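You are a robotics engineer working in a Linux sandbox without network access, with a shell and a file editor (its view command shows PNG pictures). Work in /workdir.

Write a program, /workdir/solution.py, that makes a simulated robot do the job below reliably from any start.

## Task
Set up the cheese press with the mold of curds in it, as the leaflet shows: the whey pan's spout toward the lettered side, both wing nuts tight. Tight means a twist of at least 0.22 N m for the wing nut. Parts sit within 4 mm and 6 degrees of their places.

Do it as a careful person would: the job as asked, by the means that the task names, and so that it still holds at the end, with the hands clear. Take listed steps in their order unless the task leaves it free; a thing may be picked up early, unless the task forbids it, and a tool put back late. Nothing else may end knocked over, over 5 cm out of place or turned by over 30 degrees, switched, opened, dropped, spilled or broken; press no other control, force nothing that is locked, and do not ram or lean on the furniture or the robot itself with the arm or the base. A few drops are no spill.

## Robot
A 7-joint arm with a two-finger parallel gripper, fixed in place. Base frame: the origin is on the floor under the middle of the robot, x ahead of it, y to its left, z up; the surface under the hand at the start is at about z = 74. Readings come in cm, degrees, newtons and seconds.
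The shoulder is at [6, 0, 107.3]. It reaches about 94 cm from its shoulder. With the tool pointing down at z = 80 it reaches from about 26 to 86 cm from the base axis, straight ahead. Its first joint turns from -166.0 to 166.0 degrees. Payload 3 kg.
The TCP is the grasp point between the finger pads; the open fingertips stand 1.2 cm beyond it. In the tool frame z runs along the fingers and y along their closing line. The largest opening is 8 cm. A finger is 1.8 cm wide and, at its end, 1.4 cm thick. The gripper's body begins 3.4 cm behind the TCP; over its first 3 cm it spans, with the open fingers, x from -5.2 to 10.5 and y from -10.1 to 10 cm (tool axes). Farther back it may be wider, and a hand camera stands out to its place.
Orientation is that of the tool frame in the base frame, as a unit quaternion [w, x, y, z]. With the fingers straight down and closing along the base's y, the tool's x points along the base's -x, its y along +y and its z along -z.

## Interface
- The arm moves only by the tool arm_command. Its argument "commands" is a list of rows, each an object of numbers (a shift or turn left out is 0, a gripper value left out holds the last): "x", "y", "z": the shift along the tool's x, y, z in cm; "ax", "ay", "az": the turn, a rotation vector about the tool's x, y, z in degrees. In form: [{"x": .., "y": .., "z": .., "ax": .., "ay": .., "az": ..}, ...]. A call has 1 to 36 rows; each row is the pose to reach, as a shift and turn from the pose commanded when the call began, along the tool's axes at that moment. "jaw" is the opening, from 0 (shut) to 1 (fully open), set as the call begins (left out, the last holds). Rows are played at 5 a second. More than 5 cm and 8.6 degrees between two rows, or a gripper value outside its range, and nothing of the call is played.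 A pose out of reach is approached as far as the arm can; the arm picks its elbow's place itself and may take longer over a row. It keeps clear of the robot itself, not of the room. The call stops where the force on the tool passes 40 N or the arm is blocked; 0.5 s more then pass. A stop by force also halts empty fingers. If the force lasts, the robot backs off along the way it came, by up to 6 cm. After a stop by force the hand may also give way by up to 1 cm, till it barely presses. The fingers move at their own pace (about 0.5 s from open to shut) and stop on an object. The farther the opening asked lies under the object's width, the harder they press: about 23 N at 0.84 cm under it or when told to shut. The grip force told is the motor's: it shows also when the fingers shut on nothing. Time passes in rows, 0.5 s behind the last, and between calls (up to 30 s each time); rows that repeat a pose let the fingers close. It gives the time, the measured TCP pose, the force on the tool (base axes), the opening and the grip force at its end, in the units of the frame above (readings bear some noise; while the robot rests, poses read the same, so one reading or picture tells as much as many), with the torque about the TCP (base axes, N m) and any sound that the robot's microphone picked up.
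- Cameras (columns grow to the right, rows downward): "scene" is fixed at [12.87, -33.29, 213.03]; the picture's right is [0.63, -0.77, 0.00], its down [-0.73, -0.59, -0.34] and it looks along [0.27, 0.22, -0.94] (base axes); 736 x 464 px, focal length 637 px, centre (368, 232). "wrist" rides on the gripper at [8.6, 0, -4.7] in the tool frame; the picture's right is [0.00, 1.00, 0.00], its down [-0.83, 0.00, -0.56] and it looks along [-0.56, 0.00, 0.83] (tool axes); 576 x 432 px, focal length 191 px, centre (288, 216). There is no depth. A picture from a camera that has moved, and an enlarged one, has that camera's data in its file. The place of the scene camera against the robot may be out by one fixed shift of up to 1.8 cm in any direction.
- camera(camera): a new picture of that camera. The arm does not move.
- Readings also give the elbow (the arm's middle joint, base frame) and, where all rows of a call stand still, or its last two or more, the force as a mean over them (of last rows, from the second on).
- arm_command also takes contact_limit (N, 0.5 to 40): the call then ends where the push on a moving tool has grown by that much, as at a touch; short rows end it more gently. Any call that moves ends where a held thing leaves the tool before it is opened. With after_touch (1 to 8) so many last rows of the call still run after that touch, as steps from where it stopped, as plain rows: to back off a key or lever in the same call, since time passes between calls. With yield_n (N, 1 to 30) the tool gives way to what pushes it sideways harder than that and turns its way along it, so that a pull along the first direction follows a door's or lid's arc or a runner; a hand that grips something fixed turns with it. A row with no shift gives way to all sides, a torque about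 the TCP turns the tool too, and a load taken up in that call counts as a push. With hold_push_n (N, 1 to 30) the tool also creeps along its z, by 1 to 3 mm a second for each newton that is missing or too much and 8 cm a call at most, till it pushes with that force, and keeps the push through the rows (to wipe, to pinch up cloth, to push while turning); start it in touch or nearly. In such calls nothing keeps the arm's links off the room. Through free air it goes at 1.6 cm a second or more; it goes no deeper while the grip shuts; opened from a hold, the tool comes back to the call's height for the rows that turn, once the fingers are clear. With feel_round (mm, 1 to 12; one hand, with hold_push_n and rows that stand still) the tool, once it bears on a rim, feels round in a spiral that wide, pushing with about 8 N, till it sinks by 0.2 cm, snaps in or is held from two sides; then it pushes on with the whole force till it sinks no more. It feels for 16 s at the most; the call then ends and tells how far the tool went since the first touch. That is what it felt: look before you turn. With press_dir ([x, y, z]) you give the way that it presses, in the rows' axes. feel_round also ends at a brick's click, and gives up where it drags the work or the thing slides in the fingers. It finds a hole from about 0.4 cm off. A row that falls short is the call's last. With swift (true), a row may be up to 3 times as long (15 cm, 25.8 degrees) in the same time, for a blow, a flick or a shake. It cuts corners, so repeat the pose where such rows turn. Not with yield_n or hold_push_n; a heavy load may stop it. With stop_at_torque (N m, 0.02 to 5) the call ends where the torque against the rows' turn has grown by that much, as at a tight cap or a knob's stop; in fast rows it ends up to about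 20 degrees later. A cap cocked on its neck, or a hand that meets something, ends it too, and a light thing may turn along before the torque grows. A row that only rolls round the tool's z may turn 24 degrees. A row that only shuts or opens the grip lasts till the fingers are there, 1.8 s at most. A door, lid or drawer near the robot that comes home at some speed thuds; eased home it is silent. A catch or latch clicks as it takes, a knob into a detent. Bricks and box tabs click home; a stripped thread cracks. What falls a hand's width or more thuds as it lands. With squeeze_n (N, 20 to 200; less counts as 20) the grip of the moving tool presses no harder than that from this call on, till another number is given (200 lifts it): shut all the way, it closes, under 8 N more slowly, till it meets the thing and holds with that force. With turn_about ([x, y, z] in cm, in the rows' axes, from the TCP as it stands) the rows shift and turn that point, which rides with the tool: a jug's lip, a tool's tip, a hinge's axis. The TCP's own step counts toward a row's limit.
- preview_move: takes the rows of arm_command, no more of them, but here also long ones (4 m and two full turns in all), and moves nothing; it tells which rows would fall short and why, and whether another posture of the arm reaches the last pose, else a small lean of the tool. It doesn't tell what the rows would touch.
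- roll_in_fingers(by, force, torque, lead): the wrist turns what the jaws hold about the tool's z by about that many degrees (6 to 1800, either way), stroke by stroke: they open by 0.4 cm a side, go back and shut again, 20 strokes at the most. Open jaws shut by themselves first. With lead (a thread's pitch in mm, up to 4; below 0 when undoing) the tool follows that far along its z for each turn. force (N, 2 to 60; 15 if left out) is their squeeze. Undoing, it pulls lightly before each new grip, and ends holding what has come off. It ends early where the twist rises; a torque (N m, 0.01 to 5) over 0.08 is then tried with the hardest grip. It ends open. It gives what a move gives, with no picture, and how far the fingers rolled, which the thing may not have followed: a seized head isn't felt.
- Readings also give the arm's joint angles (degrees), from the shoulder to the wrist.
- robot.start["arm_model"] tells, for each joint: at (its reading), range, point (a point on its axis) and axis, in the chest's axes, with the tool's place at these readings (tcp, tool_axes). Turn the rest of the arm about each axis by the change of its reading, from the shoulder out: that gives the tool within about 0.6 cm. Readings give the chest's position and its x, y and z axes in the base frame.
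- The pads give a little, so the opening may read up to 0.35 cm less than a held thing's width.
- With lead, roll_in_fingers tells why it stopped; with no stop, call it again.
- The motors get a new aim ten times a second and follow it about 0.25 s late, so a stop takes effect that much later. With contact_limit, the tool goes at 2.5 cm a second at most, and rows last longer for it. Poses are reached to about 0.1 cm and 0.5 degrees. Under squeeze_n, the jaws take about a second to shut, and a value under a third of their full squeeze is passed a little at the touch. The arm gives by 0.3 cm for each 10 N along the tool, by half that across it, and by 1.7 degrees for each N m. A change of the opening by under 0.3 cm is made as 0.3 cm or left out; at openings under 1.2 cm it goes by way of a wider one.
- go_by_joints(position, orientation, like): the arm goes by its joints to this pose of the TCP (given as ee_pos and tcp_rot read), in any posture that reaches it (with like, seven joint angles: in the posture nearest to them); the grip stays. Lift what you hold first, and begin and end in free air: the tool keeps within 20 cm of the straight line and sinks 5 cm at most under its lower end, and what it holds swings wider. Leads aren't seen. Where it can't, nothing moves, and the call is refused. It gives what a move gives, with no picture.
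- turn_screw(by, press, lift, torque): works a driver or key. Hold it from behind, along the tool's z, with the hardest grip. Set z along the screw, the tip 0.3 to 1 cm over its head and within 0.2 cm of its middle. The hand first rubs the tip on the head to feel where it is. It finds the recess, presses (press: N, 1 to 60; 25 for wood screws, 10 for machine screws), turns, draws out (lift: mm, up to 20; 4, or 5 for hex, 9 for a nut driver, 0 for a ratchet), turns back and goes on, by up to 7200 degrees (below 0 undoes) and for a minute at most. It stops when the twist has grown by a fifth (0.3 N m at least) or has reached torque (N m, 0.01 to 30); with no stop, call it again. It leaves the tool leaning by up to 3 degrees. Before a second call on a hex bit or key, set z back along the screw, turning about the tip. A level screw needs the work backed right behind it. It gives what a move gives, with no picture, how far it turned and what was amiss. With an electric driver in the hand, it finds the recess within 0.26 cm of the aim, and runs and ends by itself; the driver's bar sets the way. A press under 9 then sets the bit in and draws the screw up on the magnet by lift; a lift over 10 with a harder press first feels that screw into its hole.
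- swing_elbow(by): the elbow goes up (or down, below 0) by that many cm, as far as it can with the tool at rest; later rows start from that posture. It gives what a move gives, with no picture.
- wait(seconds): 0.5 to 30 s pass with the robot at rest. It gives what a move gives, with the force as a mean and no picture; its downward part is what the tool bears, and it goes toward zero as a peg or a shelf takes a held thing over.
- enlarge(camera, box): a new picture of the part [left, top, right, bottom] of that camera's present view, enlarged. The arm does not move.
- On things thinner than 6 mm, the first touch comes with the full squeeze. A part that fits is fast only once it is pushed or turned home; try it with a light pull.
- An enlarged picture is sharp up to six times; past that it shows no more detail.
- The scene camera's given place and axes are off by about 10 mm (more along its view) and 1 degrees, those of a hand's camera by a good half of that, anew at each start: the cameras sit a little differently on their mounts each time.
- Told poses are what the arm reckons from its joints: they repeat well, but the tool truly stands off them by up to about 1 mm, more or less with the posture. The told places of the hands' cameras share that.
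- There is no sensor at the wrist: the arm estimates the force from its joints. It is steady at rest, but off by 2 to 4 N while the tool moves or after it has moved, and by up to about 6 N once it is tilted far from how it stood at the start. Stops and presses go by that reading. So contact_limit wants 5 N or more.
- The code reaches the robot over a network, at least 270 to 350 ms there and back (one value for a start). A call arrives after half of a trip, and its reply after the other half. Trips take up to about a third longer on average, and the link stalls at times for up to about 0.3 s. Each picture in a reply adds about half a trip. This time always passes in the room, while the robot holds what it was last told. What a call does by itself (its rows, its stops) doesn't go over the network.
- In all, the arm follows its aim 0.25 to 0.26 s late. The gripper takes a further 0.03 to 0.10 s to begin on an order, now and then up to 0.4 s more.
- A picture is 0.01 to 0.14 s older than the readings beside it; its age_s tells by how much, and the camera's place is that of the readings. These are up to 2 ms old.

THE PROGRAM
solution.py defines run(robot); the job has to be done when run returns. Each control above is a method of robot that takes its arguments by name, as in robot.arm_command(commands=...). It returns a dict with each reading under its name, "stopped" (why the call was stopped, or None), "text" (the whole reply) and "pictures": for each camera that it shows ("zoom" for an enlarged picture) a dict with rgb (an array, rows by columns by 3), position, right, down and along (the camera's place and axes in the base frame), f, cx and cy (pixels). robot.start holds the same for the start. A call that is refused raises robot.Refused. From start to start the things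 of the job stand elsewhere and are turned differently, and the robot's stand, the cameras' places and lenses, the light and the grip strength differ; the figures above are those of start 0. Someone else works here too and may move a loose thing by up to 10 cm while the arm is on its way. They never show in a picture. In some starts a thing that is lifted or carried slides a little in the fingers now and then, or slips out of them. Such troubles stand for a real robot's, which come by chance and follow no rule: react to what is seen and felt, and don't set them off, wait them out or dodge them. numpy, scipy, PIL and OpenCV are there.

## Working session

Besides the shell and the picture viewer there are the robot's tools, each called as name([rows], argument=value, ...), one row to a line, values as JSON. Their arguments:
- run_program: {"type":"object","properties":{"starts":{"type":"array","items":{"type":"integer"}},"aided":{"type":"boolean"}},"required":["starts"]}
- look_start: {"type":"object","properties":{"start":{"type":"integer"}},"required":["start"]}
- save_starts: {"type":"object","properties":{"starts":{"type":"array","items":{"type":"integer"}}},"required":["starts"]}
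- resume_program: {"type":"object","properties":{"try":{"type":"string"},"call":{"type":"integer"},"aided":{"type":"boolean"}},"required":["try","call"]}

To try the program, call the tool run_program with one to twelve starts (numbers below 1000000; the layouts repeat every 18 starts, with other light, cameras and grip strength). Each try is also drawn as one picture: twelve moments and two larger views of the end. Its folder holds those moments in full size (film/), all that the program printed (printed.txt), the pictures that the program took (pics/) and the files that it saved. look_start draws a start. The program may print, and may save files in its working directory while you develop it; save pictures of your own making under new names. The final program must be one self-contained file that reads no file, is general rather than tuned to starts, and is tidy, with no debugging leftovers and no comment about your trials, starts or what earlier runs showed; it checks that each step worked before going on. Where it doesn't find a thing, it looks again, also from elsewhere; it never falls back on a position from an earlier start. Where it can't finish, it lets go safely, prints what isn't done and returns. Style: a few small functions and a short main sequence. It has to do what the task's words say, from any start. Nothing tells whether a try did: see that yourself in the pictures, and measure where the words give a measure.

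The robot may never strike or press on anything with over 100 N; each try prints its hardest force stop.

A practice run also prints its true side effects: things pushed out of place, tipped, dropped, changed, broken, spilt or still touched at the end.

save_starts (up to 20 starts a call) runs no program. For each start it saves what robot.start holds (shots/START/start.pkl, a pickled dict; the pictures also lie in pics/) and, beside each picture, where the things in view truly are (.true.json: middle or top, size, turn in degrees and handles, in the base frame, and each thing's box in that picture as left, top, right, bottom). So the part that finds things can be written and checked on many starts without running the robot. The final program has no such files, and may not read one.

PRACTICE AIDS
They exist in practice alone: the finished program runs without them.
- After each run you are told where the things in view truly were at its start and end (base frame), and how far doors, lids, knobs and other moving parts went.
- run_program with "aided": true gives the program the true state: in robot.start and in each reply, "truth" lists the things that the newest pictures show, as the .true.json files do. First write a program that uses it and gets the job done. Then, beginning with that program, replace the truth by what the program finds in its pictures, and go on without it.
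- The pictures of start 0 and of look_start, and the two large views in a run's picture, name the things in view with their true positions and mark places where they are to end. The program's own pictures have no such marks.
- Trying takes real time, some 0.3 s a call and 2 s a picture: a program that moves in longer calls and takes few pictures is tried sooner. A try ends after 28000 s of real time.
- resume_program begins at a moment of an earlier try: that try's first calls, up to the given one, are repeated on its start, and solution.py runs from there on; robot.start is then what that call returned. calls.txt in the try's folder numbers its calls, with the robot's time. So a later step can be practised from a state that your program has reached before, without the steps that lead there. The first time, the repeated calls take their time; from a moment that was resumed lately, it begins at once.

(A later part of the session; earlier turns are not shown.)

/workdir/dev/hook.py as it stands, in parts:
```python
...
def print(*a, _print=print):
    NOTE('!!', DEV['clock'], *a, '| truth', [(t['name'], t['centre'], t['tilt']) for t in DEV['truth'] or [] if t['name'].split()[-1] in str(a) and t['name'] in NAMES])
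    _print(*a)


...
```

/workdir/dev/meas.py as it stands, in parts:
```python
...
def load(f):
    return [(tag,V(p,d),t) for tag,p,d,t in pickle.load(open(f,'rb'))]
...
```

run_program(starts=[90,91,92,93,94,95,96,97,98,99,100,101], aided=true)

```text
start 90: the program ran to its end; ended at 1294 s after 614 calls; force stops 0; side effects: none; picture: runs/042_start90/film.png
truly, at the start (base frame, cm): cheese press middle [47.3, 4.0, 85.5], turned -90.0 degrees; whey pan middle [39.8, 31.8, 75.0], turned 33.0 degrees; cheese mold middle [41.9, -18.3, 78.1], turned -29.0 degrees; follower disc middle [40.5, -40.3, 75.6], turned 78.0 degrees; pusher block middle [45.0, 49.0, 76.2], turned 13.0 degrees; pressure bar middle [54.6, 34.6, 74.9], turned -88.0 degrees; press spring middle [34.7, -7.1, 75.7], turned 166.0 degrees; press spring middle [59.7, -9.7, 75.7], turned -70.0 degrees; top bar middle [62.1, 27.2, 74.8], turned -97.0 degrees; wing nut middle [61.0, -21.9, 75.2], turned 139.0 degrees; wing nut middle [58.8, -32.3, 75.2], turned -102.0 degrees
truly, at the end (base frame, cm): cheese press middle [47.3, 4.0, 85.5], turned -90.0 degrees; whey pan middle [45.4, 4.0, 78.4], turned -90.0 degrees; cheese mold middle [47.0, 4.0, 81.8], turned 19.0 degrees; follower disc middle [47.0, 4.0, 84.8], turned 147.0 degrees; pusher block middle [47.1, 4.0, 86.7], turned -32.0 degrees; pressure bar middle [46.9, 4.0, 89.8], turned -90.0 degrees; top bar middle [46.9, 4.0, 94.9], turned -90.0 degrees; wing nut middle [47.0, 13.5, 96.9], turned 102.0 degrees; wing nut middle [47.0, -5.5, 96.9], turned 168.0 degrees
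Again: the arm did not arrive (stopped in row 5: the held thing left the tool; the commanded pose is now the measured one).
The press is set up and both wing nuts are tight.

start 91: the program ran to its end; ended at 1364 s after 611 calls; force stops 1, the hardest at 44 N; side effects: none; picture: runs/042_start91/film.png
truly, at the start (base frame, cm): cheese press middle [36.8, 40.2, 85.5], turned 114.0 degrees; whey pan middle [8.3, 52.9, 75.0], turned -37.0 degrees; cheese mold middle [59.9, 2.0, 78.1], turned -78.0 degrees; follower disc middle [66.6, 23.0, 75.6], turned -134.0 degrees; pusher block middle [2.7, 70.4, 76.2], turned -10.0 degrees; pressure bar middle [14.6, 72.9, 74.9], turned 139.0 degrees; press spring middle [59.3, 31.2, 75.7], turned 116.0 degrees; press spring middle [78.1, 28.3, 75.7], turned 149.0 degrees; top bar middle [37.4, 67.0, 74.8], turned 149.0 degrees; wing nut middle [54.6, 50.8, 75.2], turned 83.0 degrees; wing nut middle [61.9, 37.0, 75.2], turned 87.0 degrees
truly, at the end (base frame, cm): cheese press middle [36.8, 40.2, 85.5], turned 113.0 degrees; whey pan middle [38.5, 41.0, 78.4], turned 113.0 degrees; cheese mold middle [37.1, 40.3, 81.8], turned -22.0 degrees; follower disc middle [37.2, 40.3, 84.8], turned -111.0 degrees; pusher block middle [37.2, 40.4, 86.7], turned 69.0 degrees; pressure bar middle [37.0, 40.3, 89.8], turned 113.0 degrees; press spring middle [33.2, 48.9, 92.4], turned 139.0 degrees; press spring middle [40.7, 31.8, 92.4], turned 175.0 degrees; top bar middle [36.9, 40.3, 94.9], turned 114.0 degrees; wing nut middle [33.2, 49.0, 96.9], turned 148.0 degrees; wing nut middle [40.8, 31.6, 96.9], turned -140.0 degrees
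Again: the arm did not arrive (stopped in row 7: the held thing left the tool; the commanded pose is now the measured one).
The press is set up and both wing nuts are tight.

start 92: the program ran to its end; ended at 1502 s after 701 calls; force stops 0; side effects: none; picture: runs/042_start92/film.png
truly, at the start (base frame, cm): cheese press middle [50.6, 43.1, 85.5], turned 131.0 degrees; whey pan middle [24.5, 51.9, 75.0], turned 72.0 degrees; cheese mold middle [53.6, 15.1, 78.1], turned -151.0 degrees; follower disc middle [70.9, 10.3, 75.6], turned 74.0 degrees; pusher block middle [13.2, 71.6, 76.2], turned -19.0 degrees; pressure bar middle [29.3, 69.0, 74.9], turned -44.0 degrees; press spring middle [59.2, 55.3, 75.7], turned 62.0 degrees; press spring middle [48.0, 27.4, 75.7], turned -171.0 degrees; top bar middle [36.8, 78.2, 74.8], turned 138.0 degrees; wing nut middle [78.6, 27.9, 75.2], turned -71.0 degrees; wing nut middle [69.3, 33.0, 75.2], turned -81.0 degrees
truly, at the end (base frame, cm): cheese press middle [50.6, 43.0, 85.5], turned 131.0 degrees; whey pan middle [52.1, 44.4, 78.4], turned 131.0 degrees; cheese mold middle [50.8, 43.1, 81.8], turned -94.0 degrees; follower disc middle [50.8, 43.2, 84.8], turned 130.0 degrees; pusher block middle [50.8, 43.2, 86.7], turned -54.0 degrees; pressure bar middle [50.8, 43.1, 89.8], turned -49.0 degrees; press spring middle [44.5, 50.3, 92.4], turned 118.0 degrees; press spring middle [56.8, 36.1, 92.4], turned -175.0 degrees; top bar middle [50.7, 43.1, 94.9], turned -49.0 degrees; wing nut middle [57.0, 36.0, 96.9], turned 33.0 degrees; wing nut middle [44.5, 50.4, 96.9], turned 136.0 degrees
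Again: the arm did not arrive (stopped in row 5: the force on the tool changed by as much as was asked; the commanded pose now lies on the row's line, as far along as the tool got).
Again: the pressure bar is not where it was.
Again: the arm did not arrive (stopped in row 3: the held thing left the tool; the commanded pose is now the measured one).
Again: the arm did not arrive (stopped in row 4: the held thing left the tool; the commanded pose is now the measured one).
Again: the arm did not arrive (stopped in row 5: the held thing left the tool; the commanded pose is now the measured one).
The press is set up and both wing nuts are tight.

start 93: the program ran to its end; ended at 1206 s after 555 calls; force stops 0; side effects: none; picture: runs/042_start93/film.png
truly, at the start (base frame, cm): cheese press middle [22.3, 41.4, 85.5], turned -37.0 degrees; whey pan middle [7.9, 59.4, 75.0], turned -48.0 degrees; cheese mold middle [40.3, 24.9, 78.1], turned 115.0 degrees; follower disc middle [56.0, 16.5, 75.6], turned -11.0 degrees; pusher block middle [0.9, 73.4, 76.2], turned -33.0 degrees; pressure bar middle [12.1, 73.2, 74.9], turned -42.0 degrees; press spring middle [24.5, 60.4, 75.7], turned 139.0 degrees; press spring middle [38.0, 64.2, 75.7], turned 95.0 degrees; top bar middle [27.8, 77.9, 74.8], turned -48.0 degrees; wing nut middle [66.8, 21.4, 75.2], turned 25.0 degrees; wing nut middle [53.3, 36.6, 75.2], turned 126.0 degrees
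truly, at the end (base frame, cm): cheese press middle [22.2, 41.4, 85.5], turned -37.0 degrees; whey pan middle [21.1, 39.9, 78.4], turned -37.0 degrees; cheese mold middle [22.1, 41.3, 81.8], turned 153.0 degrees; follower disc middle [22.2, 41.3, 84.8], turned 42.0 degrees; pusher block middle [22.3, 41.3, 86.7], turned -70.0 degrees; pressure bar middle [22.1, 41.2, 89.8], turned -37.0 degrees; press spring middle [29.7, 35.5, 92.4], turned 116.0 degrees; press spring middle [14.6, 46.9, 92.4], turned 60.0 degrees; top bar middle [22.1, 41.4, 94.9], turned 143.0 degrees; wing nut middle [29.7, 35.5, 96.9], turned -37.0 degrees; wing nut middle [14.5, 47.0, 96.9], turned -105.0 degrees
The press is set up and both wing nuts are tight.

start 94: the program ran to its end; ended at 1228 s after 561 calls; force stops 0; side effects: none; picture: runs/042_start94/film.png
truly, at the start (base frame, cm): cheese press middle [36.8, 33.0, 85.5], turned -44.0 degrees; whey pan middle [18.7, 47.8, 75.0], turned -31.0 degrees; cheese mold middle [57.5, 22.0, 78.1], turned -26.0 degrees; follower disc middle [56.8, 3.0, 75.6], turned -53.0 degrees; pusher block middle [5.2, 57.0, 76.2], turned -135.0 degrees; pressure bar middle [29.2, 63.1, 74.9], turned -72.0 degrees; press spring middle [33.3, 20.2, 75.7], turned 168.0 degrees; press spring middle [76.0, 2.1, 75.7], turned -33.0 degrees; top bar middle [50.2, 56.3, 74.8], turned -155.0 degrees; wing nut middle [54.0, 36.9, 75.2], turned -154.0 degrees; wing nut middle [69.2, 17.6, 75.2], turned -162.0 degrees
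truly, at the end (base frame, cm): cheese press middle [36.8, 33.0, 85.5], turned -45.0 degrees; whey pan middle [35.4, 31.6, 78.4], turned -44.0 degrees; cheese mold middle [36.6, 32.8, 81.8], turned 63.0 degrees; follower disc middle [36.6, 32.8, 84.8], turned 8.0 degrees; pusher block middle [36.7, 32.8, 86.7], turned -164.0 degrees; pressure bar middle [36.6, 32.8, 89.8], turned -44.0 degrees; press spring middle [29.8, 39.3, 92.4], turned 29.0 degrees; top bar middle [36.5, 32.7, 94.9], turned -45.0 degrees; wing nut middle [43.4, 26.1, 96.9], turned 31.0 degrees; wing nut middle [29.8, 39.4, 96.9], turned 145.0 degrees
The press is set up and both wing nuts are tight.

start 95: the program ran to its end; ended at 1477 s after 829 calls; force stops 0; side effects: none; picture: runs/042_start95/film.png
truly, at the start (base frame, cm): cheese press middle [35.6, 46.6, 85.5], turned -68.0 degrees; whey pan middle [7.5, 64.4, 75.0], turned 160.0 degrees; cheese mold middle [49.3, 23.2, 78.1], turned -50.0 degrees; follower disc middle [56.4, 11.3, 75.6], turned -22.0 degrees; pusher block middle [-0.1, 76.0, 76.2], turned 41.0 degrees; pressure bar middle [19.3, 73.9, 74.9], turned -50.0 degrees; press spring middle [28.6, 29.2, 75.7], turned 98.0 degrees; press spring middle [42.7, 61.8, 75.7], turned 136.0 degrees; top bar middle [36.0, 78.4, 74.8], turned -22.0 degrees; wing nut middle [60.3, 27.8, 75.2], turned -53.0 degrees; wing nut middle [59.9, 37.5, 75.2], turned 63.0 degrees
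truly, at the end (base frame, cm): cheese press middle [35.6, 46.6, 85.5], turned -68.0 degrees; whey pan middle [34.0, 45.8, 78.4], turned -67.0 degrees; cheese mold middle [35.3, 46.5, 81.9], turned -26.0 degrees; follower disc middle [35.3, 46.7, 84.8], turned 31.0 degrees; pusher block middle [35.3, 46.7, 86.8], turned 4.0 degrees; pressure bar middle [35.2, 46.5, 89.9], turned -68.0 degrees; press spring middle [31.9, 55.1, 92.5], turned 103.0 degrees; press spring middle [39.0, 37.7, 92.5], turned 174.0 degrees; top bar middle [32.4, 86.2, 74.8], turned -22.0 degrees; wing nut middle [60.3, 27.8, 75.2], turned -53.0 degrees; wing nut middle [59.9, 37.5, 75.2], turned 63.0 degrees
Again: the top bar is not where it was.
Again: the top bar cannot be reached.
Again: the top bar cannot be reached.
Again: the top bar cannot be reached.
Again: the top bar cannot be reached.
Again: the top bar cannot be reached.
Again: the top bar cannot be reached.
Again: the top bar cannot be reached.
Again: the top bar cannot be reached.
Again: the top bar cannot be reached.
Again: the top bar cannot be reached.
Again: the top bar cannot be reached.
Again: the top bar cannot be reached.
Again: the top bar cannot be reached.
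Again: the top bar cannot be reached.
Again: the top bar cannot be reached.
Not done: the top bar is not in its place.

start 96: the program ran to its end; ended at 1179 s after 538 calls; force stops 0; side effects: none; picture: runs/042_start96/film.png
truly, at the start (base frame, cm): cheese press middle [50.2, -6.4, 85.5], turned -17.0 degrees; whey pan middle [38.5, 24.6, 75.0], turned -83.0 degrees; cheese mold middle [37.1, -45.4, 78.1], turned -97.0 degrees; follower disc middle [54.2, -36.6, 75.6], turned 52.0 degrees; pusher block middle [45.7, 43.2, 76.2], turned 133.0 degrees; pressure bar middle [53.4, 25.2, 74.9], turned -77.0 degrees; press spring middle [32.5, -20.9, 75.7], turned 66.0 degrees; press spring middle [65.6, -33.6, 75.7], turned 168.0 degrees; top bar middle [64.0, 25.9, 74.8], turned 81.0 degrees; wing nut middle [38.7, -23.6, 75.2], turned 65.0 degrees; wing nut middle [52.4, -23.1, 75.2], turned -160.0 degrees
truly, at the end (base frame, cm): cheese press middle [50.2, -6.4, 85.5], turned -17.0 degrees; whey pan middle [49.7, -8.3, 78.4], turned -17.0 degrees; cheese mold middle [50.1, -6.7, 81.8], turned -56.0 degrees; follower disc middle [50.2, -6.6, 84.8], turned 80.0 degrees; pusher block middle [50.1, -6.7, 86.7], turned 71.0 degrees; pressure bar middle [50.1, -6.7, 89.8], turned 164.0 degrees; top bar middle [50.2, -6.7, 94.9], turned -17.0 degrees; wing nut middle [41.1, -3.9, 96.9], turned 76.0 degrees; wing nut middle [59.3, -9.4, 96.9], turned 168.0 degrees
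The press is set up and both wing nuts are tight.

start 97: the program ran to its end; ended at 1135 s after 519 calls; force stops 0; side effects: none; picture: runs/042_start97/film.png
truly, at the start (base frame, cm): cheese press middle [40.0, 41.8, 85.5], turned -50.0 degrees; whey pan middle [14.8, 55.0, 75.0], turned 60.0 degrees; cheese mold middle [60.5, 21.9, 78.1], turned -128.0 degrees; follower disc middle [65.6, 2.4, 75.6], turned -101.0 degrees; pusher block middle [43.5, 76.2, 76.2], turned 148.0 degrees; pressure bar middle [15.7, 74.1, 74.9], turned -52.0 degrees; press spring middle [57.9, 42.9, 75.7], turned -58.0 degrees; press spring middle [71.1, 12.2, 75.7], turned 57.0 degrees; top bar middle [30.7, 70.5, 74.8], turned -48.0 degrees; wing nut middle [59.5, 51.2, 75.2], turned 35.0 degrees; wing nut middle [75.9, 15.5, 75.2], turned -170.0 degrees
truly, at the end (base frame, cm): cheese press middle [40.0, 41.9, 85.5], turned -50.0 degrees; whey pan middle [38.7, 40.6, 78.4], turned -50.0 degrees; cheese mold middle [39.9, 41.7, 81.9], turned -30.0 degrees; follower disc middle [39.8, 41.7, 84.8], turned -31.0 degrees; pusher block middle [39.8, 41.7, 86.8], turned -21.0 degrees; pressure bar middle [39.9, 41.7, 89.9], turned -49.0 degrees; press spring middle [33.8, 48.8, 92.5], turned -24.0 degrees; press spring middle [46.0, 34.5, 92.5], turned -115.0 degrees; top bar middle [39.8, 41.7, 95.0], turned -50.0 degrees; wing nut middle [65.2, 53.2, 74.8], turned -155.0 degrees; wing nut middle [33.7, 48.9, 97.1], turned -129.0 degrees
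Again: the mold is not where it was.
Again: the arm did not arrive (stopped in row 3: the held thing left the tool; the commanded pose is now the measured one).
Again: the arm did not arrive (stopped in row 10: the held thing left the tool; the commanded pose is now the measured one).
Again: the arm did not arrive (stopped in row 5: the held thing left the tool; the commanded pose is now the measured one).
Again: the arm did not arrive (stopped in row 5: the held thing left the tool; the commanded pose is now the measured one).
Again: there is no room to set the wing nut down.
Again: there is no room to set the wing nut down.
Again: there is no room to set the wing nut down.
Again: there is no room to set the wing nut down.
Again: there is no room to set the wing nut down.
Again: there is no room to set the wing nut down.
Again: there is no room to set the wing nut down.
Again: there is no room to set the wing nut down.
Again: there is no room to set the wing nut down.
Again: there is no room to set the wing nut down.
Again: there is no room to set the wing nut down.
Again: there is no room to set the wing nut down.
Again: there is no room to set the wing nut down.
Again: there is no room to set the wing nut down.
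Again: there is no room to set the wing nut down.
Again: there is no room to set the wing nut down.
Not done: the wing nut is not in its place.

start 98: the program ran to its end; ended at 1135 s after 542 calls; force stops 13, the hardest at 78 N; side effects: none; picture: runs/042_start98/film.png
truly, at the start (base frame, cm): cheese press middle [42.5, 28.3, 85.5], turned 138.0 degrees; whey pan middle [16.0, 43.9, 75.0], turned -85.0 degrees; cheese mold middle [63.0, 11.2, 78.1], turned 154.0 degrees; follower disc middle [71.0, -7.0, 75.6], turned -139.0 degrees; pusher block middle [52.0, 62.3, 76.2], turned 58.0 degrees; pressure bar middle [27.4, 55.7, 74.9], turned 137.0 degrees; press spring middle [76.2, 15.0, 75.7], turned 178.0 degrees; press spring middle [59.3, 31.1, 75.7], turned -139.0 degrees; top bar middle [39.6, 57.1, 74.8], turned -46.0 degrees; wing nut middle [59.2, 21.6, 75.2], turned -125.0 degrees; wing nut middle [55.4, -1.8, 75.2], turned -68.0 degrees
truly, at the end (base frame, cm): cheese press middle [42.5, 28.3, 85.5], turned 138.0 degrees; whey pan middle [43.7, 29.7, 78.4], turned 138.0 degrees; cheese mold middle [71.4, -3.4, 79.0], turned 157.0 degrees; follower disc middle [72.4, -10.7, 75.6], turned -141.0 degrees; pusher block middle [52.0, 62.3, 76.2], turned 58.0 degrees; pressure bar middle [27.4, 55.7, 74.9], turned 137.0 degrees; press spring middle [76.2, 15.0, 75.7], turned 178.0 degrees; press spring middle [59.3, 31.1, 75.7], turned -139.0 degrees; top bar middle [39.6, 57.1, 74.8], turned -46.0 degrees; wing nut middle [59.2, 21.6, 75.2], turned -125.0 degrees; wing nut middle [55.4, -1.8, 75.2], turned -68.0 degrees
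.
Again: the arm did not arrive (stopped in row 29: the force on the tool passed its limit at 52 N (the readings are from after the stop); the commanded pose is now the measured one).
Again: the arm did not arrive (out of reach).
Again: the arm did not arrive (stopped in row 30: the force on the tool passed its limit at 40 N (the readings are from after the stop); the commanded pose is now the measured one).
Again: the arm did not arrive (stopped in row 26: the force on the tool passed its limit at 56 N (the readings are from after the stop); the commanded pose is now the measured one).
Again: the arm did not arrive (stopped in row 32: the force on the tool passed its limit at 51 N (the readings are from after the stop); the commanded pose is now the measured one).
Again: the arm did not arrive (stopped in row 29: the force on the tool passed its limit at 52 N (the readings are from after the stop); the commanded pose is now the measured one).
Again: the arm did not arrive (stopped in row 30: the force on the tool passed its limit at 48 N (the readings are from after the stop); the commanded pose is now the measured one).
Again: the arm did not arrive (stopped in row 26: the force on the tool passed its limit at 57 N (the readings are from after the stop); the commanded pose is now the measured one).
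Again: the arm did not arrive (stopped in row 27: the force on the tool passed its limit at 60 N (the readings are from after the stop); the commanded pose is now the measured one).
Again: the arm did not arrive (stopped in row 29: the force on the tool passed its limit at 54 N (the readings are from after the stop); the commanded pose is now the measured one).
Again: the arm did not arrive (stopped in row 32: the force on the tool passed its limit at 43 N (the readings are from after the stop); the commanded pose is now the measured one).
Again: the arm did not arrive (stopped in row 31: the force on the tool passed its limit at 47 N (the readings are from after the stop); the commanded pose is now the measured one).
Again: the arm did not arrive (stopped in row 19: the force on the tool passed its limit at 78 N (the readings are from after the stop); the commanded pose is now the measured one).
Again: the arm did not arrive (stopped in row 27: the force on the tool passed its limit at 67 N (the readings are from after the stop); the commanded pose is now the measured one).
Again: the arm did not arrive (out of reach).
Not done: the mold is not in its place.

start 99: the program ran to its end; ended at 1303 s after 636 calls; force stops 0; side effects: none; picture: runs/042_start99/film.png
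truly, at the start (base frame, cm): cheese press middle [55.6, -3.8, 85.5], turned 51.0 degrees; whey pan middle [45.0, 22.4, 75.0], turned -84.0 degrees; cheese mold middle [38.7, -31.6, 78.1], turned -151.0 degrees; follower disc middle [58.4, -31.7, 75.6], turned -80.0 degrees; pusher block middle [43.7, 38.1, 76.2], turned 134.0 degrees; pressure bar middle [60.0, 27.7, 74.9], turned -92.0 degrees; press spring middle [35.7, -19.2, 75.7], turned -19.0 degrees; press spring middle [51.9, -44.5, 75.7], turned 22.0 degrees; top bar middle [68.5, 25.2, 74.8], turned 101.0 degrees; wing nut middle [78.8, 8.1, 75.2], turned 42.0 degrees; wing nut middle [68.2, -29.1, 75.2], turned -78.0 degrees
truly, at the end (base frame, cm): cheese press middle [55.6, -3.8, 85.5], turned 51.0 degrees; whey pan middle [57.1, -5.0, 78.4], turned 51.0 degrees; cheese mold middle [55.8, -4.0, 81.9], turned -119.0 degrees; follower disc middle [55.9, -4.0, 84.8], turned -45.0 degrees; pusher block middle [55.9, -4.1, 86.8], turned 96.0 degrees; pressure bar middle [55.9, -4.0, 89.9], turned -129.0 degrees; press spring middle [49.9, -11.4, 92.4], turned 4.0 degrees; press spring middle [61.8, 3.4, 92.5], turned 60.0 degrees; top bar middle [55.9, -4.0, 95.0], turned 51.0 degrees; wing nut middle [61.8, 3.4, 97.0], turned 103.0 degrees; wing nut middle [49.9, -11.4, 96.9], turned -177.0 degrees
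Again: the arm did not arrive (stopped in row 6: the held thing left the tool; the commanded pose is now the measured one).
Again: the arm did not arrive (stopped in row 3: the held thing left the tool; the commanded pose is now the measured one).
Again: the arm did not arrive (stopped in row 5: the held thing left the tool; the commanded pose is now the measured one).
The press is set up and both wing nuts are tight.

start 100: the program ran to its end; ended at 1213 s after 530 calls; force stops 0; side effects: none; picture: runs/042_start100/film.png
truly, at the start (base frame, cm): cheese press middle [59.4, 1.7, 85.5], turned -106.0 degrees; whey pan middle [53.6, 35.0, 75.0], turned 139.0 degrees; cheese mold middle [53.4, -30.8, 78.1], turned -32.0 degrees; follower disc middle [75.8, -41.7, 75.6], turned 156.0 degrees; pusher block middle [88.1, 28.1, 76.2], turned -16.0 degrees; pressure bar middle [71.1, 40.4, 74.9], turned 92.0 degrees; press spring middle [79.7, -28.9, 75.7], turned 111.0 degrees; press spring middle [77.2, -7.3, 75.7], turned 132.0 degrees; top bar middle [85.2, 7.7, 74.8], turned -124.0 degrees; wing nut middle [56.4, -48.6, 75.2], turned 110.0 degrees; wing nut middle [51.8, -18.6, 75.2], turned 117.0 degrees
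truly, at the end (base frame, cm): cheese press middle [59.4, 1.7, 85.5], turned -106.0 degrees; whey pan middle [57.6, 2.3, 78.4], turned -106.0 degrees; cheese mold middle [59.2, 1.8, 81.8], turned 28.0 degrees; follower disc middle [59.3, 1.8, 84.8], turned -146.0 degrees; pusher block middle [59.2, 1.8, 86.7], turned 148.0 degrees; pressure bar middle [59.1, 1.8, 89.8], turned -106.0 degrees; press spring middle [56.5, -7.3, 92.4], turned 111.0 degrees; press spring middle [61.8, 10.8, 92.4], turned 145.0 degrees; top bar middle [59.1, 1.9, 94.9], turned 74.0 degrees; wing nut middle [61.8, 10.9, 96.9], turned 11.0 degrees; wing nut middle [56.5, -7.3, 96.9], turned -163.0 degrees
The press is set up and both wing nuts are tight.

start 101: the program ran to its end; ended at 1198 s after 536 calls; force stops 0; side effects: none; picture: runs/042_start101/film.png
truly, at the start (base frame, cm): cheese press middle [45.1, 50.7, 85.5], turned -144.0 degrees; whey pan middle [18.3, 58.5, 75.0], turned -101.0 degrees; cheese mold middle [52.6, 31.4, 78.1], turned -147.0 degrees; follower disc middle [60.8, 9.2, 75.6], turned -36.0 degrees; pusher block middle [8.9, 71.7, 76.2], turned 66.0 degrees; pressure bar middle [21.3, 78.8, 74.9], turned -48.0 degrees; press spring middle [66.6, 23.9, 75.7], turned 178.0 degrees; press spring middle [63.1, 42.4, 75.7], turned 119.0 degrees; top bar middle [34.5, 75.4, 74.8], turned -49.0 degrees; wing nut middle [33.5, 64.7, 75.2], turned 8.0 degrees; wing nut middle [68.4, 46.5, 75.2], turned 140.0 degrees
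truly, at the end (base frame, cm): cheese press middle [45.1, 50.7, 85.5], turned -144.0 degrees; whey pan middle [44.1, 52.3, 78.4], turned -145.0 degrees; cheese mold middle [45.0, 50.8, 81.8], turned -125.0 degrees; follower disc middle [45.0, 50.9, 84.8], turned 0.0 degrees; pusher block middle [45.0, 50.9, 86.7], turned 26.0 degrees; pressure bar middle [45.0, 50.9, 89.8], turned 36.0 degrees; press spring middle [37.3, 45.3, 92.4], turned -147.0 degrees; top bar middle [45.1, 50.8, 94.9], turned 36.0 degrees; wing nut middle [52.7, 56.4, 96.9], turned 48.0 degrees; wing nut middle [37.2, 45.4, 96.9], turned 134.0 degrees
The press is set up and both wing nuts are tight.
```

```bash
cd /workdir; cat dev/short.py; L=runs/042_start98/log.txt; n=$(grep -n 'checkpoint put2' $L | cut -d: -f1); sed -n "$n,\$p" $L | cut -c1-230 | head -90
```

```text
import sys, re
for l in sys.stdin:
    l = re.sub(r'\s+', ' ', l.strip()).replace('[ ', '[').replace(' ]', ']').replace('. ', ' ').replace('-0 ', '0 ').replace('; the commanded pose is now the measured one', '')
    l = l.replace("{'stop_at_torque': 0.3}", 'ST').replace("'contact_limit': ", 'CL').replace('the torque grew by the amount asked', 'TORQUE').replace('[0 0 0 0 0 0.] ', '').replace(' tilt 0.0', '')
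    print(l[:int(sys.argv[1]) if len(sys.argv) > 1 else 170])sed: -e expression #1, char 1: unknown command: ','
```

View /workdir/runs/042_start98/film.png

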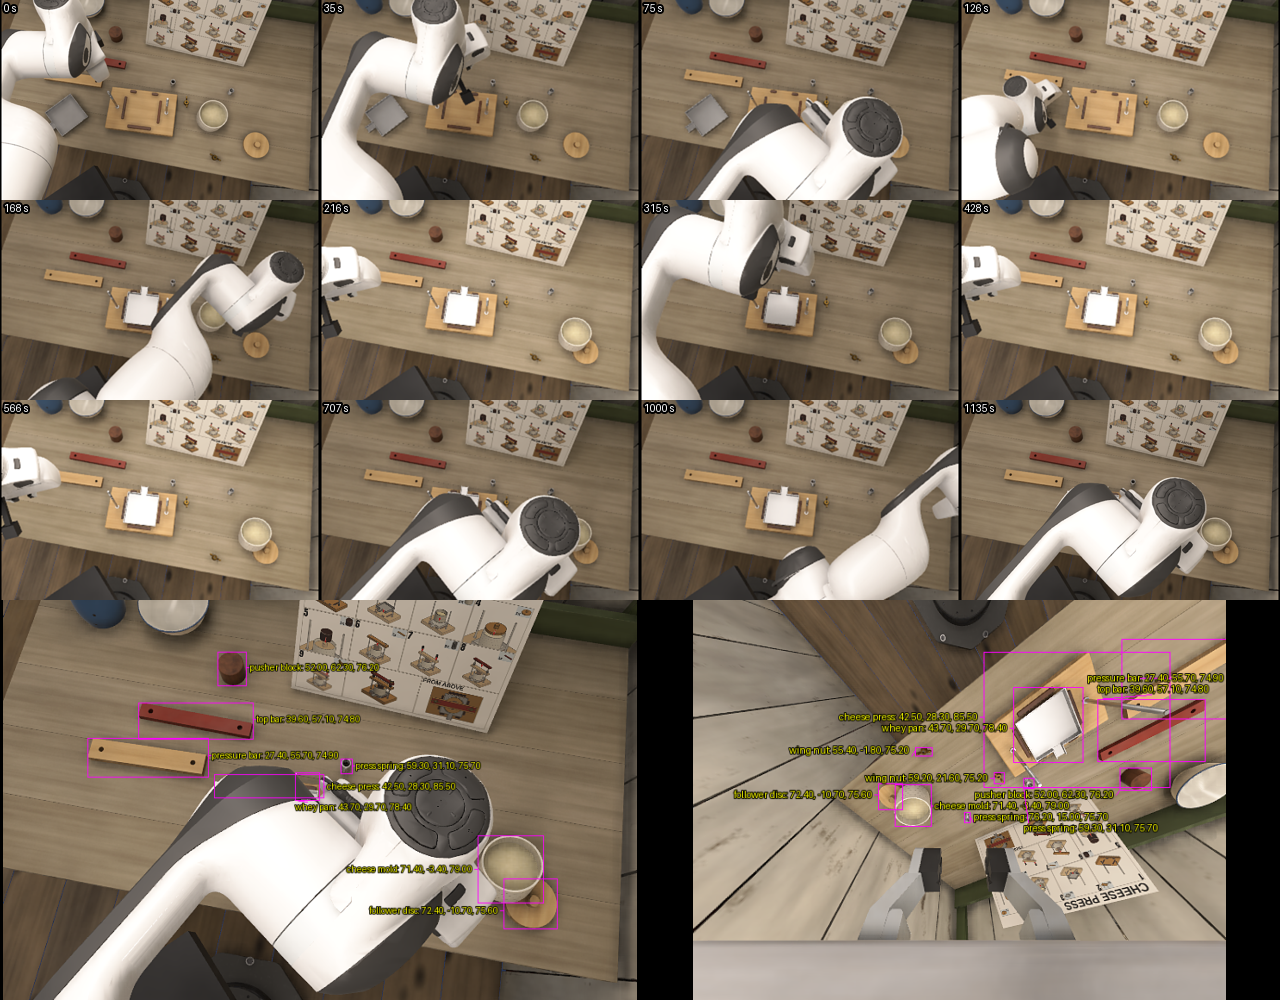

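```bash
cd /workdir; L=runs/042_start98/log.txt; n=$(grep -n 'checkpoint put' $L | head -1| cut -d: -f1); sed -n "$n,\$p" $L | python3 dev/short.py 260 | head -75
```

```text
== checkpoint put1 call 79 clock 158.5 real 229
> reach mold g0 seat cost 0.2 sw 0
#80 162s arm 7 [-0.06 0.39 -19.18 0 0 -0.] -> [37.11 25.4 103.86] F [-0.4 0.4 -0.4] M [-0.06 -0.01 -0.05] w 1.96 0.1 78
#81 167s arm 16 [-33.64 5.04 0.31 0.88 0.88 -71.69] -> [65.59 6.78 103.72] F [-1.4 -0.4 0.] M [0.16 -0.16 -0.02] w 1.96 0.1 [18 11 -12 110 3 60 -25]
#82 168s go_ 0 -> [65.61 6.74 103.65] F [-0.4 0.2 0.1] M [0.05 -0.03 -0.01] w 1.96 0.0 [7 11 0 110 0 59 -24]
#83 170s arm 2 {'jaw': 0.33} -> [65.61 6.71 103.64] F [-0.5 0.6 0.3] M [0.01 -0.05 -0.03] w 2.57 0.0 -24
fit p47 cheese mold q 0.92 at [62.89 11.26 74.] moved [0.02 -0.03 0 0 0 -0.] err [-0.11 0.06 0.] 0.0 true tilt 0
#85 178s arm 33 [0.01 0.07 16.11 0.04 0.07 0.24] {CL12} -> [65.53 6.81 87.6] F [-1.4 1.4 -0.4] M [-0.17 -0.23 0.16] w 2.57 0.2 [6 24 0 117 0 39 -23]
fit p48 cheese mold q 0.8 at [62.87 11.28 74.] moved [0.01 -0.03 0 0 0 -0.] err [-0.13 0.08 0.] 0.0 true tilt 0
#87 181s arm 8 [-0.02 0 3.58 0.05 0.04 -0.25] {CL12} -> [65.53 6.81 83.98] F [-0.3 0.5 1.1] M [-0.01 -0.08 0.06] w 2.57 0.0 [6 28 0 116 0 35 -23]
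#88 183s arm 6 [0 0 2.5 0 0 0.] {CL8} -> [65.52 6.79 81.51] F [0.7 0.9 0.8] M [-0.13 -0.04 -0.07] w 2.57 0.1 -23
#89 184s arm 2 {'jaw': 0.0, 'squeeze_n': 200} -> [65.51 6.78 81.52] F [-1 1.3 2.5] M [-0.31 0.12 -0.08] w 0.23 30.2 -24
#90 186s arm 3 [0 0 -3 0 0 0.] -> [65.61 6.82 84.5] F [-0.3 -1.3 -5.3] M [-0.03 -0.13 -0.07] w 0.23 29.7 -23
fit p49 cheese mold q 0.87 at [63 11.24 76.97] tilt 0.57 moved [-0.05 -0.03 -0.02 0.55 0.14 0.68] err [-0.1 0.04 0.17] 0.0 true tilt 1
fit p49 cheese mold q 0.87 at [63 11.24 76.97] tilt 0.57 moved [0.1 -0.03 -0.17 0.56 -0.69 0.63] err [-0.1 0.04 0.17] -0.0 true tilt 1
#92 189s arm 10 [-0.02 -0.17 -26.08 0 0 0.] -> [65.59 6.77 102.97] F [-0.6 0.4 0.] M [0.02 -0.12 0.06] w 0.0 23.2 [6 11 1 111 0 58 -24] stopped in row 7: the held thing left the tool; the commande
!! 188.8 Again: the arm did not arrive (stopped in row 7: the held thing left the tool) | truth []
> recover
#93 190s arm 2 {'jaw': 0.0} -> [65.61 6.77 102.97] F [-0.5 -0.8 -0.3] M [0.12 -0.06 0.03] w 0.0 23.1 -24
#94 192s arm 2 {'jaw': 0.33} -> [65.61 6.77 102.97] F [-0.4 -0.8 -0.3] M [0.12 -0.05 0.04] w 2.59 0.1 -24
#95 193s arm 1 [0 0 -0.72 0 0 0.] -> [65.61 6.78 103.71] F [-0.7 -0.8 -0.8] M [0.06 -0.08 0.01] w 2.59 0.1 -24
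> seek mold
#96 195s arm 6 [5.56 6.97 -8.27 -0.02 0.23 19.01] -> [57.28 9.97 111.9] F [1 0.7 0.3] M [-0.15 0.02 0.02] w 2.59 0.1 0
SURVEY 3
FIND mold NONE TRUE [([71.4, -3.4, 79.0], 12)] 0
#104 216s arm 22 [32.3 32.67 -10.04 -0.04 -0.11 -58.56] -> [19.24 35.72 121.95] F [0.3 0 -1.5] M [-0.06 -0.04 -0.08] w 2.59 0.1 [38 -36 23 128 13 86 -13]
#105 218s go_ 0 -> [19.18 35.63 121.96] F [0.3 0.5 0.1] M [-0.06 -0.05 0.03] w 2.59 0.0 [68 -32 1 128 1 84 -1]
SURVEY 4
FIND mold NONE TRUE [([71.4, -3.4, 79.0], 12)] 0
#113 226s arm 17 [21.26 -34.2 0.02 0.02 0.17 63.87] -> [44.05 3.93 121.86] F [0.7 -0.5 -0.1] M [-0.05 -0.09 -0.01] w 2.59 0.0 [36 -35 -22 128 -13 86 13]
#114 228s go_ 0 -> [43.93 3.91 121.9] F [0.5 0.7 0.1] M [-0.16 -0.02 -0.03] w 2.59 0.0 [6 -32 0 128 0 84 0]
SURVEY 5
FIND mold LYING5 [94.7 -13.87] -19 err 25.55 TRUE [([71.4, -3.4, 79.0], 12)] 0
#122 246s arm 25 [-37.94 -14.24 18.14 0.05 0.28 115.67] -> [83.15 -6.4 103.71] F [1 0.3 0.] M [-0.12 -0.04 0.07] w 2.59 0.0 [-2 50 -5 47 4 83 103]
#124 254s arm 36 [-11.39 1.59 -0.27 0.41 -0.59 -178.53] -> [80.84 -15.42 103.92] F [-5.9 0.3 -0.1] M [0.04 -0.44 -0.16] w 2.59 0.1 [-19 44 12 60 -9 75 -39] stopped in row 29: the force on the tool passed its limit at
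!! 253.8 Again: the arm did not arrive (stopped in row 29: the force on the tool passed its limit at 52 N (the readings are from after the stop)) | truth []
> recover
#125 255s arm 2 {'jaw': 0.33} -> [80.62 -15.34 103.79] F [-0.4 -1.8 -0.3] M [0.23 -0.14 0.06] w 2.59 0.0 -40
> seek mold
#126 259s arm 16 [6.36 33.74 -8.69 -0.57 1.1 20.65] -> [57.21 9.99 111.94] F [-0.3 0.2 -1.1] M [-0.07 -0.04 -0.02] w 2.59 0.1 [-9 -7 19 119 2 68 -2]
#127 261s go_ 0 -> [57.33 10.01 111.93] F [0.1 0.8 -1.1] M [-0.03 0 0.02] w 2.59 0.1 [10 -6 1 118 0 68 0]
SURVEY 6
FIND mold NONE TRUE [([71.4, -3.4, 79.0], 12)] 0
#135 284s arm 22 [32.25 32.71 -10.1 -0.17 0.01 -58.46] -> [19.26 35.87 122.01] F [-0.2 -0.8 0.] M [0.13 0.02 0.1] w 2.59 0.1 [40 -35 22 127 12 86 -12]
#136 286s go_ 0 -> [19.19 35.63 121.96] F [0.1 -1.2 0.5] M [0.17 0.05 0.11] w 2.59 0.1 [68 -32 2 128 1 84 -1]
SURVEY 7
FIND mold NONE TRUE [([71.4, -3.4, 79.0], 12)] 0
#144 295s arm 17 [21.26 -34.2 0.03 0.03 0.13 63.83] -> [43.98 3.92 121.86] F [-1.6 0.5 0.7] M [-0.1 -0.03 0.01] w 2.59 0.0 [36 -35 -22 128 -12 86 12]
#145 297s go_ 0 -> [43.94 3.89 121.93] F [0 0.5 0.9] M [-0.22 -0.04 0.08] w 2.59 0.0 [6 -32 0 128 0 84 0]
SURVEY 8
FIND mold NONE TRUE [([71.4, -3.4, 79.0], 12)] 0
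#153 312s arm 11 [-1.42 24.53 -0.07 -0.22 0.18 -31.75] -> [42.8 28.4 121.96] F [1.1 0 1.3] M [0.05 0.16 0.07] w 2.59 0.1 [20 -18 15 115 5 82 -4]
#154 314s go_ 0 -> [42.68 28.42 121.9] F [0.6 1.2 1.6] M [-0.15 0.05 0.08] w 2.59 0.1 [36 -17 1 116 0 82 0]
SURVEY 9
FIND mold LYING5 [89.56 -20.86] -36 err 25.19 TRUE [([71.4, -3.4, 79.0], 12)] 0
#162 330s arm 34 [-13.63 -65.9 17.74 -0.06 -0.27 163.79] -> [82.99 4.77 109.09] F [0.2 -0.2 -0.1] M [0.01 -0.13 0.08] w 2.59 0.0 [7 59 -12 23 11 98 82] ['out of reach, approached as far as the arm can: row 23 (row 23: the arm is stretched; short by 2.8 cm and 
!! 330.2 Again: the arm did not arrive (out of reach) | truth []
> recover
#163 332s arm 2 {'jaw': 0.33} -> [82.99 4.8 109.1] F [0.3 -0.2 -0.1] M [0.02 -0.12 0.08] w 2.59 0.1 82
> seek mold
#164 336s arm 20 [9.67 -24.41 -2.88 -0.01 0.13 -91.01] -> [57.26 10.03 111.98] F [0.2 -0.4 0.5] M [0.19 -0.04 -0.01] w 2.59 0.0 [13 -6 -2 119 0 67 0]
SURVEY 10
FIND mold NONE TRUE [([71.4, -3.4, 79.0], 12)] 0
#172 360s arm 22 [32.33 32.56 -10.11 -0.05 0.35 -58.71] -> [19.22 35.71 122.01] F [-1.1 1.1 0.] M [0.01 -0.1 0.05] w 2.59 0.0 [42 -35 20 128 12 86 -12]
#173 362s go_ 0 -> [19.13 35.62 121.93] F [0.1 -0.2 0.4] M [-0.05 0.01 0.1] w 2.59 0.1 [68 -32 2 128 1 84 -1]
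SURVEY 11
FIND mold NONE TRUE [([71.4, -3.4, 79.0], 12)] 0
#181 371s arm 17 [21.24 -34.22 0.06 -0.1 -0.08 63.86] -> [44.02 3.93 121.9] F [-0.1 0 0.4] M [0.19 -0.02 -0.08] w 2.59 0.0 [36 -35 -22 128 -13 85 13]
#182 372s go_ 0 -> [43.93 3.88 121.97] F [-0.1 -1 0.3] M [0.2 0.04 -0.02] w 2.59 0.0 [6 -32 0 128 0 84 0]
SURVEY 12
FIND mold LYING5 [94.3 -13.74] -20 err 25.12 TRUE [([71.4, -3.4, 79.0], 12)] 0
#190 390s arm 25 [-37.63 -14.02 17.99 -0.15 0.07 115.65] -> [82.82 -6.15 103.92] F [-0.1 -0.6 -1.1] M [-0.03 -0.05 0.] w 2.59 0.1 [-2 48 -5 50 4 82 104]
#192 398s arm 36 [-11.61 1.53 0.02 -0.15 -0.06 -179.44] -> [80.3 -16.03 103.91] F [-6.4 0.5 0.2] M [-0.06 -0.47 -0.22] w 2.59 0.1 [-21 42 15 63 -10 74 -50] stopped in row 30: the force on the tool passed its limit at
!! 397.8 Again: the arm did not arrive (stopped in row 30: the force on the tool passed its limit at 40 N (the readings are from after the stop)) | truth []
> recoverTraceback (most recent call last):
  File "/workdir/dev/short.py", line 5, in <module>
    print(l[:int(sys.argv[1]) if len(sys.argv) > 1 else 170])
    ~~~~~^^^^^^^^^^^^^^^^^^^^^^^^^^^^^^^^^^^^^^^^^^^^^^^^^^^^
BrokenPipeError: [Errno 32] Broken pipe
```

```bash
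cd /workdir; ls runs/042_start98/pics | head -5; ls runs/042_start98/pics | wc -l; cat dev/t20.py dev/t21.py dev/off.py; python3 - <<'E'
import pickle, cv2, numpy as np
ims=[]
for n in (3,5,9):
    s=pickle.load(open(f'runs/042_start98/sv{n}.pkl','rb'))
    ims.append(cv2.resize(cv2.imdecode(s['views'][0]['jpg'],1)[...,::-1],None,fx=0.45,fy=0.45,interpolation=cv2.INTER_AREA))
import glob
f=sorted(glob.glob('runs/042_start98/pics/*.png'))
print(len(f), f[70:76])
ims.append(cv2.resize(cv2.imread(f[72]),ims[0].shape[1::-1]))
cv2.imwrite('dev/a.png',np.vstack([np.hstack(ims[:2]),np.hstack(ims[2:])]))
E
```

```text
000_scene.json
000_scene.png
000_wrist.json
000_wrist.png
003_wrist.json
740
exec(open('/workdir/dev/off.py').read())
import time
NOTE=print
def test(run,n,kind):
    views=saved(f'runs/{run}/sv{n}.pkl')[0]; _,known,truth=saved(f'runs/{run}/sv{n-1}.pkl')
    press=[t for t in known if t.kind is PRESS][0]
    z=[z for k,x,z in STEPS if k is kind][0]; t0=time.time()
    Survey(views,[]).find_askew(kind,press.at@pose(0,0,z),kind.entry,known,[]); print(kind.name,round(time.time()-t0))
for r,n,k in zip(sys.argv[1::3],sys.argv[2::3],sys.argv[3::3]): test(r,int(n),KINDS[k])
exec(open('/workdir/dev/off.py').read())
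run=sys.argv[1]; p=np.array(eval(sys.argv[2])); ims=[]
for n in sys.argv[3:]:
    for v in saved(f'runs/{run}/sv{n}.pkl')[0]:
        c=v.pixels(p); s=int(v.scale(p)*22)
        ims.append(cv2.resize(cv2.getRectSubPix(np.ascontiguousarray(v.rgb[...,::-1]),(s,s),(float(c[0]),float(c[1]))),(380,380),interpolation=cv2.INTER_CUBIC))
while len(ims)%3: ims.append(0*ims[0])
cv2.imwrite('dev/a.png',np.vstack([np.hstack(ims[i:i+3]) for i in range(0,len(ims),3)]))
"""Offline access to the sources."""
import glob, pickle, json, os, sys
exec(''.join(open(f).read() for f in sorted(glob.glob('/workdir/dev/src/*.py'))))
def NOTE(*a): pass
np.set_printoptions(precision=2, suppress=True, linewidth=200)
NAMES = {'cheese press': PRESS, 'whey pan': PAN, 'cheese mold': MOLD, 'follower disc': FOLLOWER, 'pusher block': PUSHER,
         'pressure bar': PRESSURE_BAR, 'press spring': SPRING, 'top bar': TOP_BAR, 'wing nut': NUT}
KINDS = {k.name: k for k in NAMES.values()}
def true_pose(t):
    at = pose(*t['centre'][:2], t['foot_top_z'][0], rz=t['yaw'])
    return at @ pose(0, {'cheese press': -0.25, 'whey pan': 1.65}.get(t['name'], 0))
def load_job(path):
    s = pickle.load(open(path, 'rb'))
    job = Job.__new__(Job)
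    job.chain = Chain(s['start']); job.scenery = s['scenery']; job.held = None; job.hold = s['hold']
    job.things = [Thing(KINDS[n], at, seated) for n, at, seated in s['things']]
    job.press = next(t for t in job.things if t.kind is PRESS)
    return job, s
def picture(run, n):
    """The n-th picture (from 1) that the program took."""
    f = [x for x in sorted(glob.glob(f'/workdir/runs/{run}*/pics/*.png')) if '/000_' not in x][n - 1]
    p = json.load(open(f[:-4] + '.json')); p['rgb'] = cv2.imread(f)[..., ::-1].copy()
    return p
def fits(run):
    out = []
    with open(glob.glob(f'/workdir/runs/{run}*/fits.pkl')[0], 'rb') as f:
        while True:
            try: out.append(pickle.load(f))
            except EOFError: return out
def overlay(view, items, colour=(0, 255, 0)):
    im = np.ascontiguousarray(view.rgb[..., ::-1]).copy()
    for shape, at, others in items:
        pts, _ = view.edges(shape, at, others, 250)
        for u, v in view.pixels(apply(at, pts)):
            cv2.circle(im, (int(u * 16), int(v * 16)), 12, colour, -1, cv2.LINE_AA, 4)
    return im
def survey(path):
    data, truth = pickle.load(open(path, 'rb'))
    uniq = []
    for t in truth:
        if not any(u['name'] == t['name'] and np.linalg.norm(np.subtract(u['centre'], t['centre'])) < 1 for u in uniq): uniq.append(t)
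    return [View(p, np.eye(4), 8.0) for p in data], uniq
KINDS['leaflet'] = LEAFLET
KINDS.update({k.name + str(n): k for n, k in enumerate(FALLEN)})
def saved(path):
    """A survey saved by the hook: views, known things, truth."""
    s = pickle.load(open(path, 'rb')); views = []
    for v in s['views']:
        p = dict(rgb=cv2.imdecode(v['jpg'], 1), f=v['f'], cx=v['centre'][0] + .5, cy=v['centre'][1] + .5, position=v['told'][:3, 3],
                 right=v['told'][:3, 0], down=v['told'][:3, 1], along=v['told'][:3, 2])
        views.append(View(p, inv(v['told']) @ v['at'], s['width']))
    return views, [Thing(KINDS[n], at) for n, at in s['known']], s['truth']
def load_job(path):
    s = pickle.load(open(path, 'rb'))
    job = Job.__new__(Job)
    job.chain = Chain(s['start']); job.scenery = s['scenery'].astype(float); job.held = None; job.hold = s['hold']
    job.top = np.unpackbits(s['top'])[:AWAY.size].reshape(AWAY.shape) > 0
    job.things = [Thing(KINDS[n], at, seated) for n, at, seated in s['things']]
    job.press = next(t for t in job.things if t.kind is PRESS); job.tried = collections.Counter(); job.last_seen = {}; job.refuted = []
    return job, s
def plot_job(job, path, extra=()):
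    im = np.dstack([job.top * 80] * 3).astype(np.uint8); im = cv2.resize(im, None, fx=2, fy=2)
    for pts, c in [(job.scenery, (0, 0, 255))] + [(apply(t.at, t.kind.shape.cloud), (0, 255, 0)) for t in job.things] + [(p, (255, 255, 0)) for p in extra]:
        ij = ((pts[:, :2] - CHART[0, 0]) / CELL * 2).astype(int); ij = ij[(ij >= 0).all(1) & (ij < im.shape[1::-1]).all(1)]; im[ij[:, 1], ij[:, 0]] = c
    cv2.imwrite(path, im[::-1])
def picture(run, n):
    fs = sorted((x for x in glob.glob(f'/workdir/runs/{run}*/pics/*.png') if '/000_' not in x), key=lambda x: int(os.path.basename(x).split('_')[0]))
    f = fs[n - 1]
    p = json.load(open(f[:-4] + '.json')); p['rgb'] = cv2.imread(f)[..., ::-1].copy()
    return p
def crops(items, path='/workdir/dev/a.png', half=3.5, size=280, cols=2):
    ims = []
    for run, n, shape in items:
        f = [f for f in fits(run) if f['n'] == n][0]
        v = View(picture(run, n), f['mount'], f['width'])
        mid = apply(f['at'], shape.points.mean(0)); c = v.pixels(mid); s = int(v.scale(mid) * half)
        cut = lambda im: cv2.resize(cv2.getRectSubPix(np.ascontiguousarray(im), (2 * s, 2 * s), (float(c[0]), float(c[1]))), (size, size), interpolation=cv2.INTER_CUBIC)
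        ims.append(np.hstack([cut(v.rgb[..., ::-1]), cut(overlay(v, [(shape, f['at'], ())]))]))
    while len(ims) % cols: ims.append(0 * ims[0])
    cv2.imwrite(path, np.vstack([np.hstack(ims[i:i + cols]) for i in range(0, len(ims), cols)]))
370 ['runs/042_start98/pics/143_zoom.png', 'runs/042_start98/pics/144_zoom.png', 'runs/042_start98/pics/147_zoom.png', 'runs/042_start98/pics/153_wrist.png', 'runs/042_start98/pics/154_zoom.png', 'runs/042_start98/pics/155_zoom.png']
```

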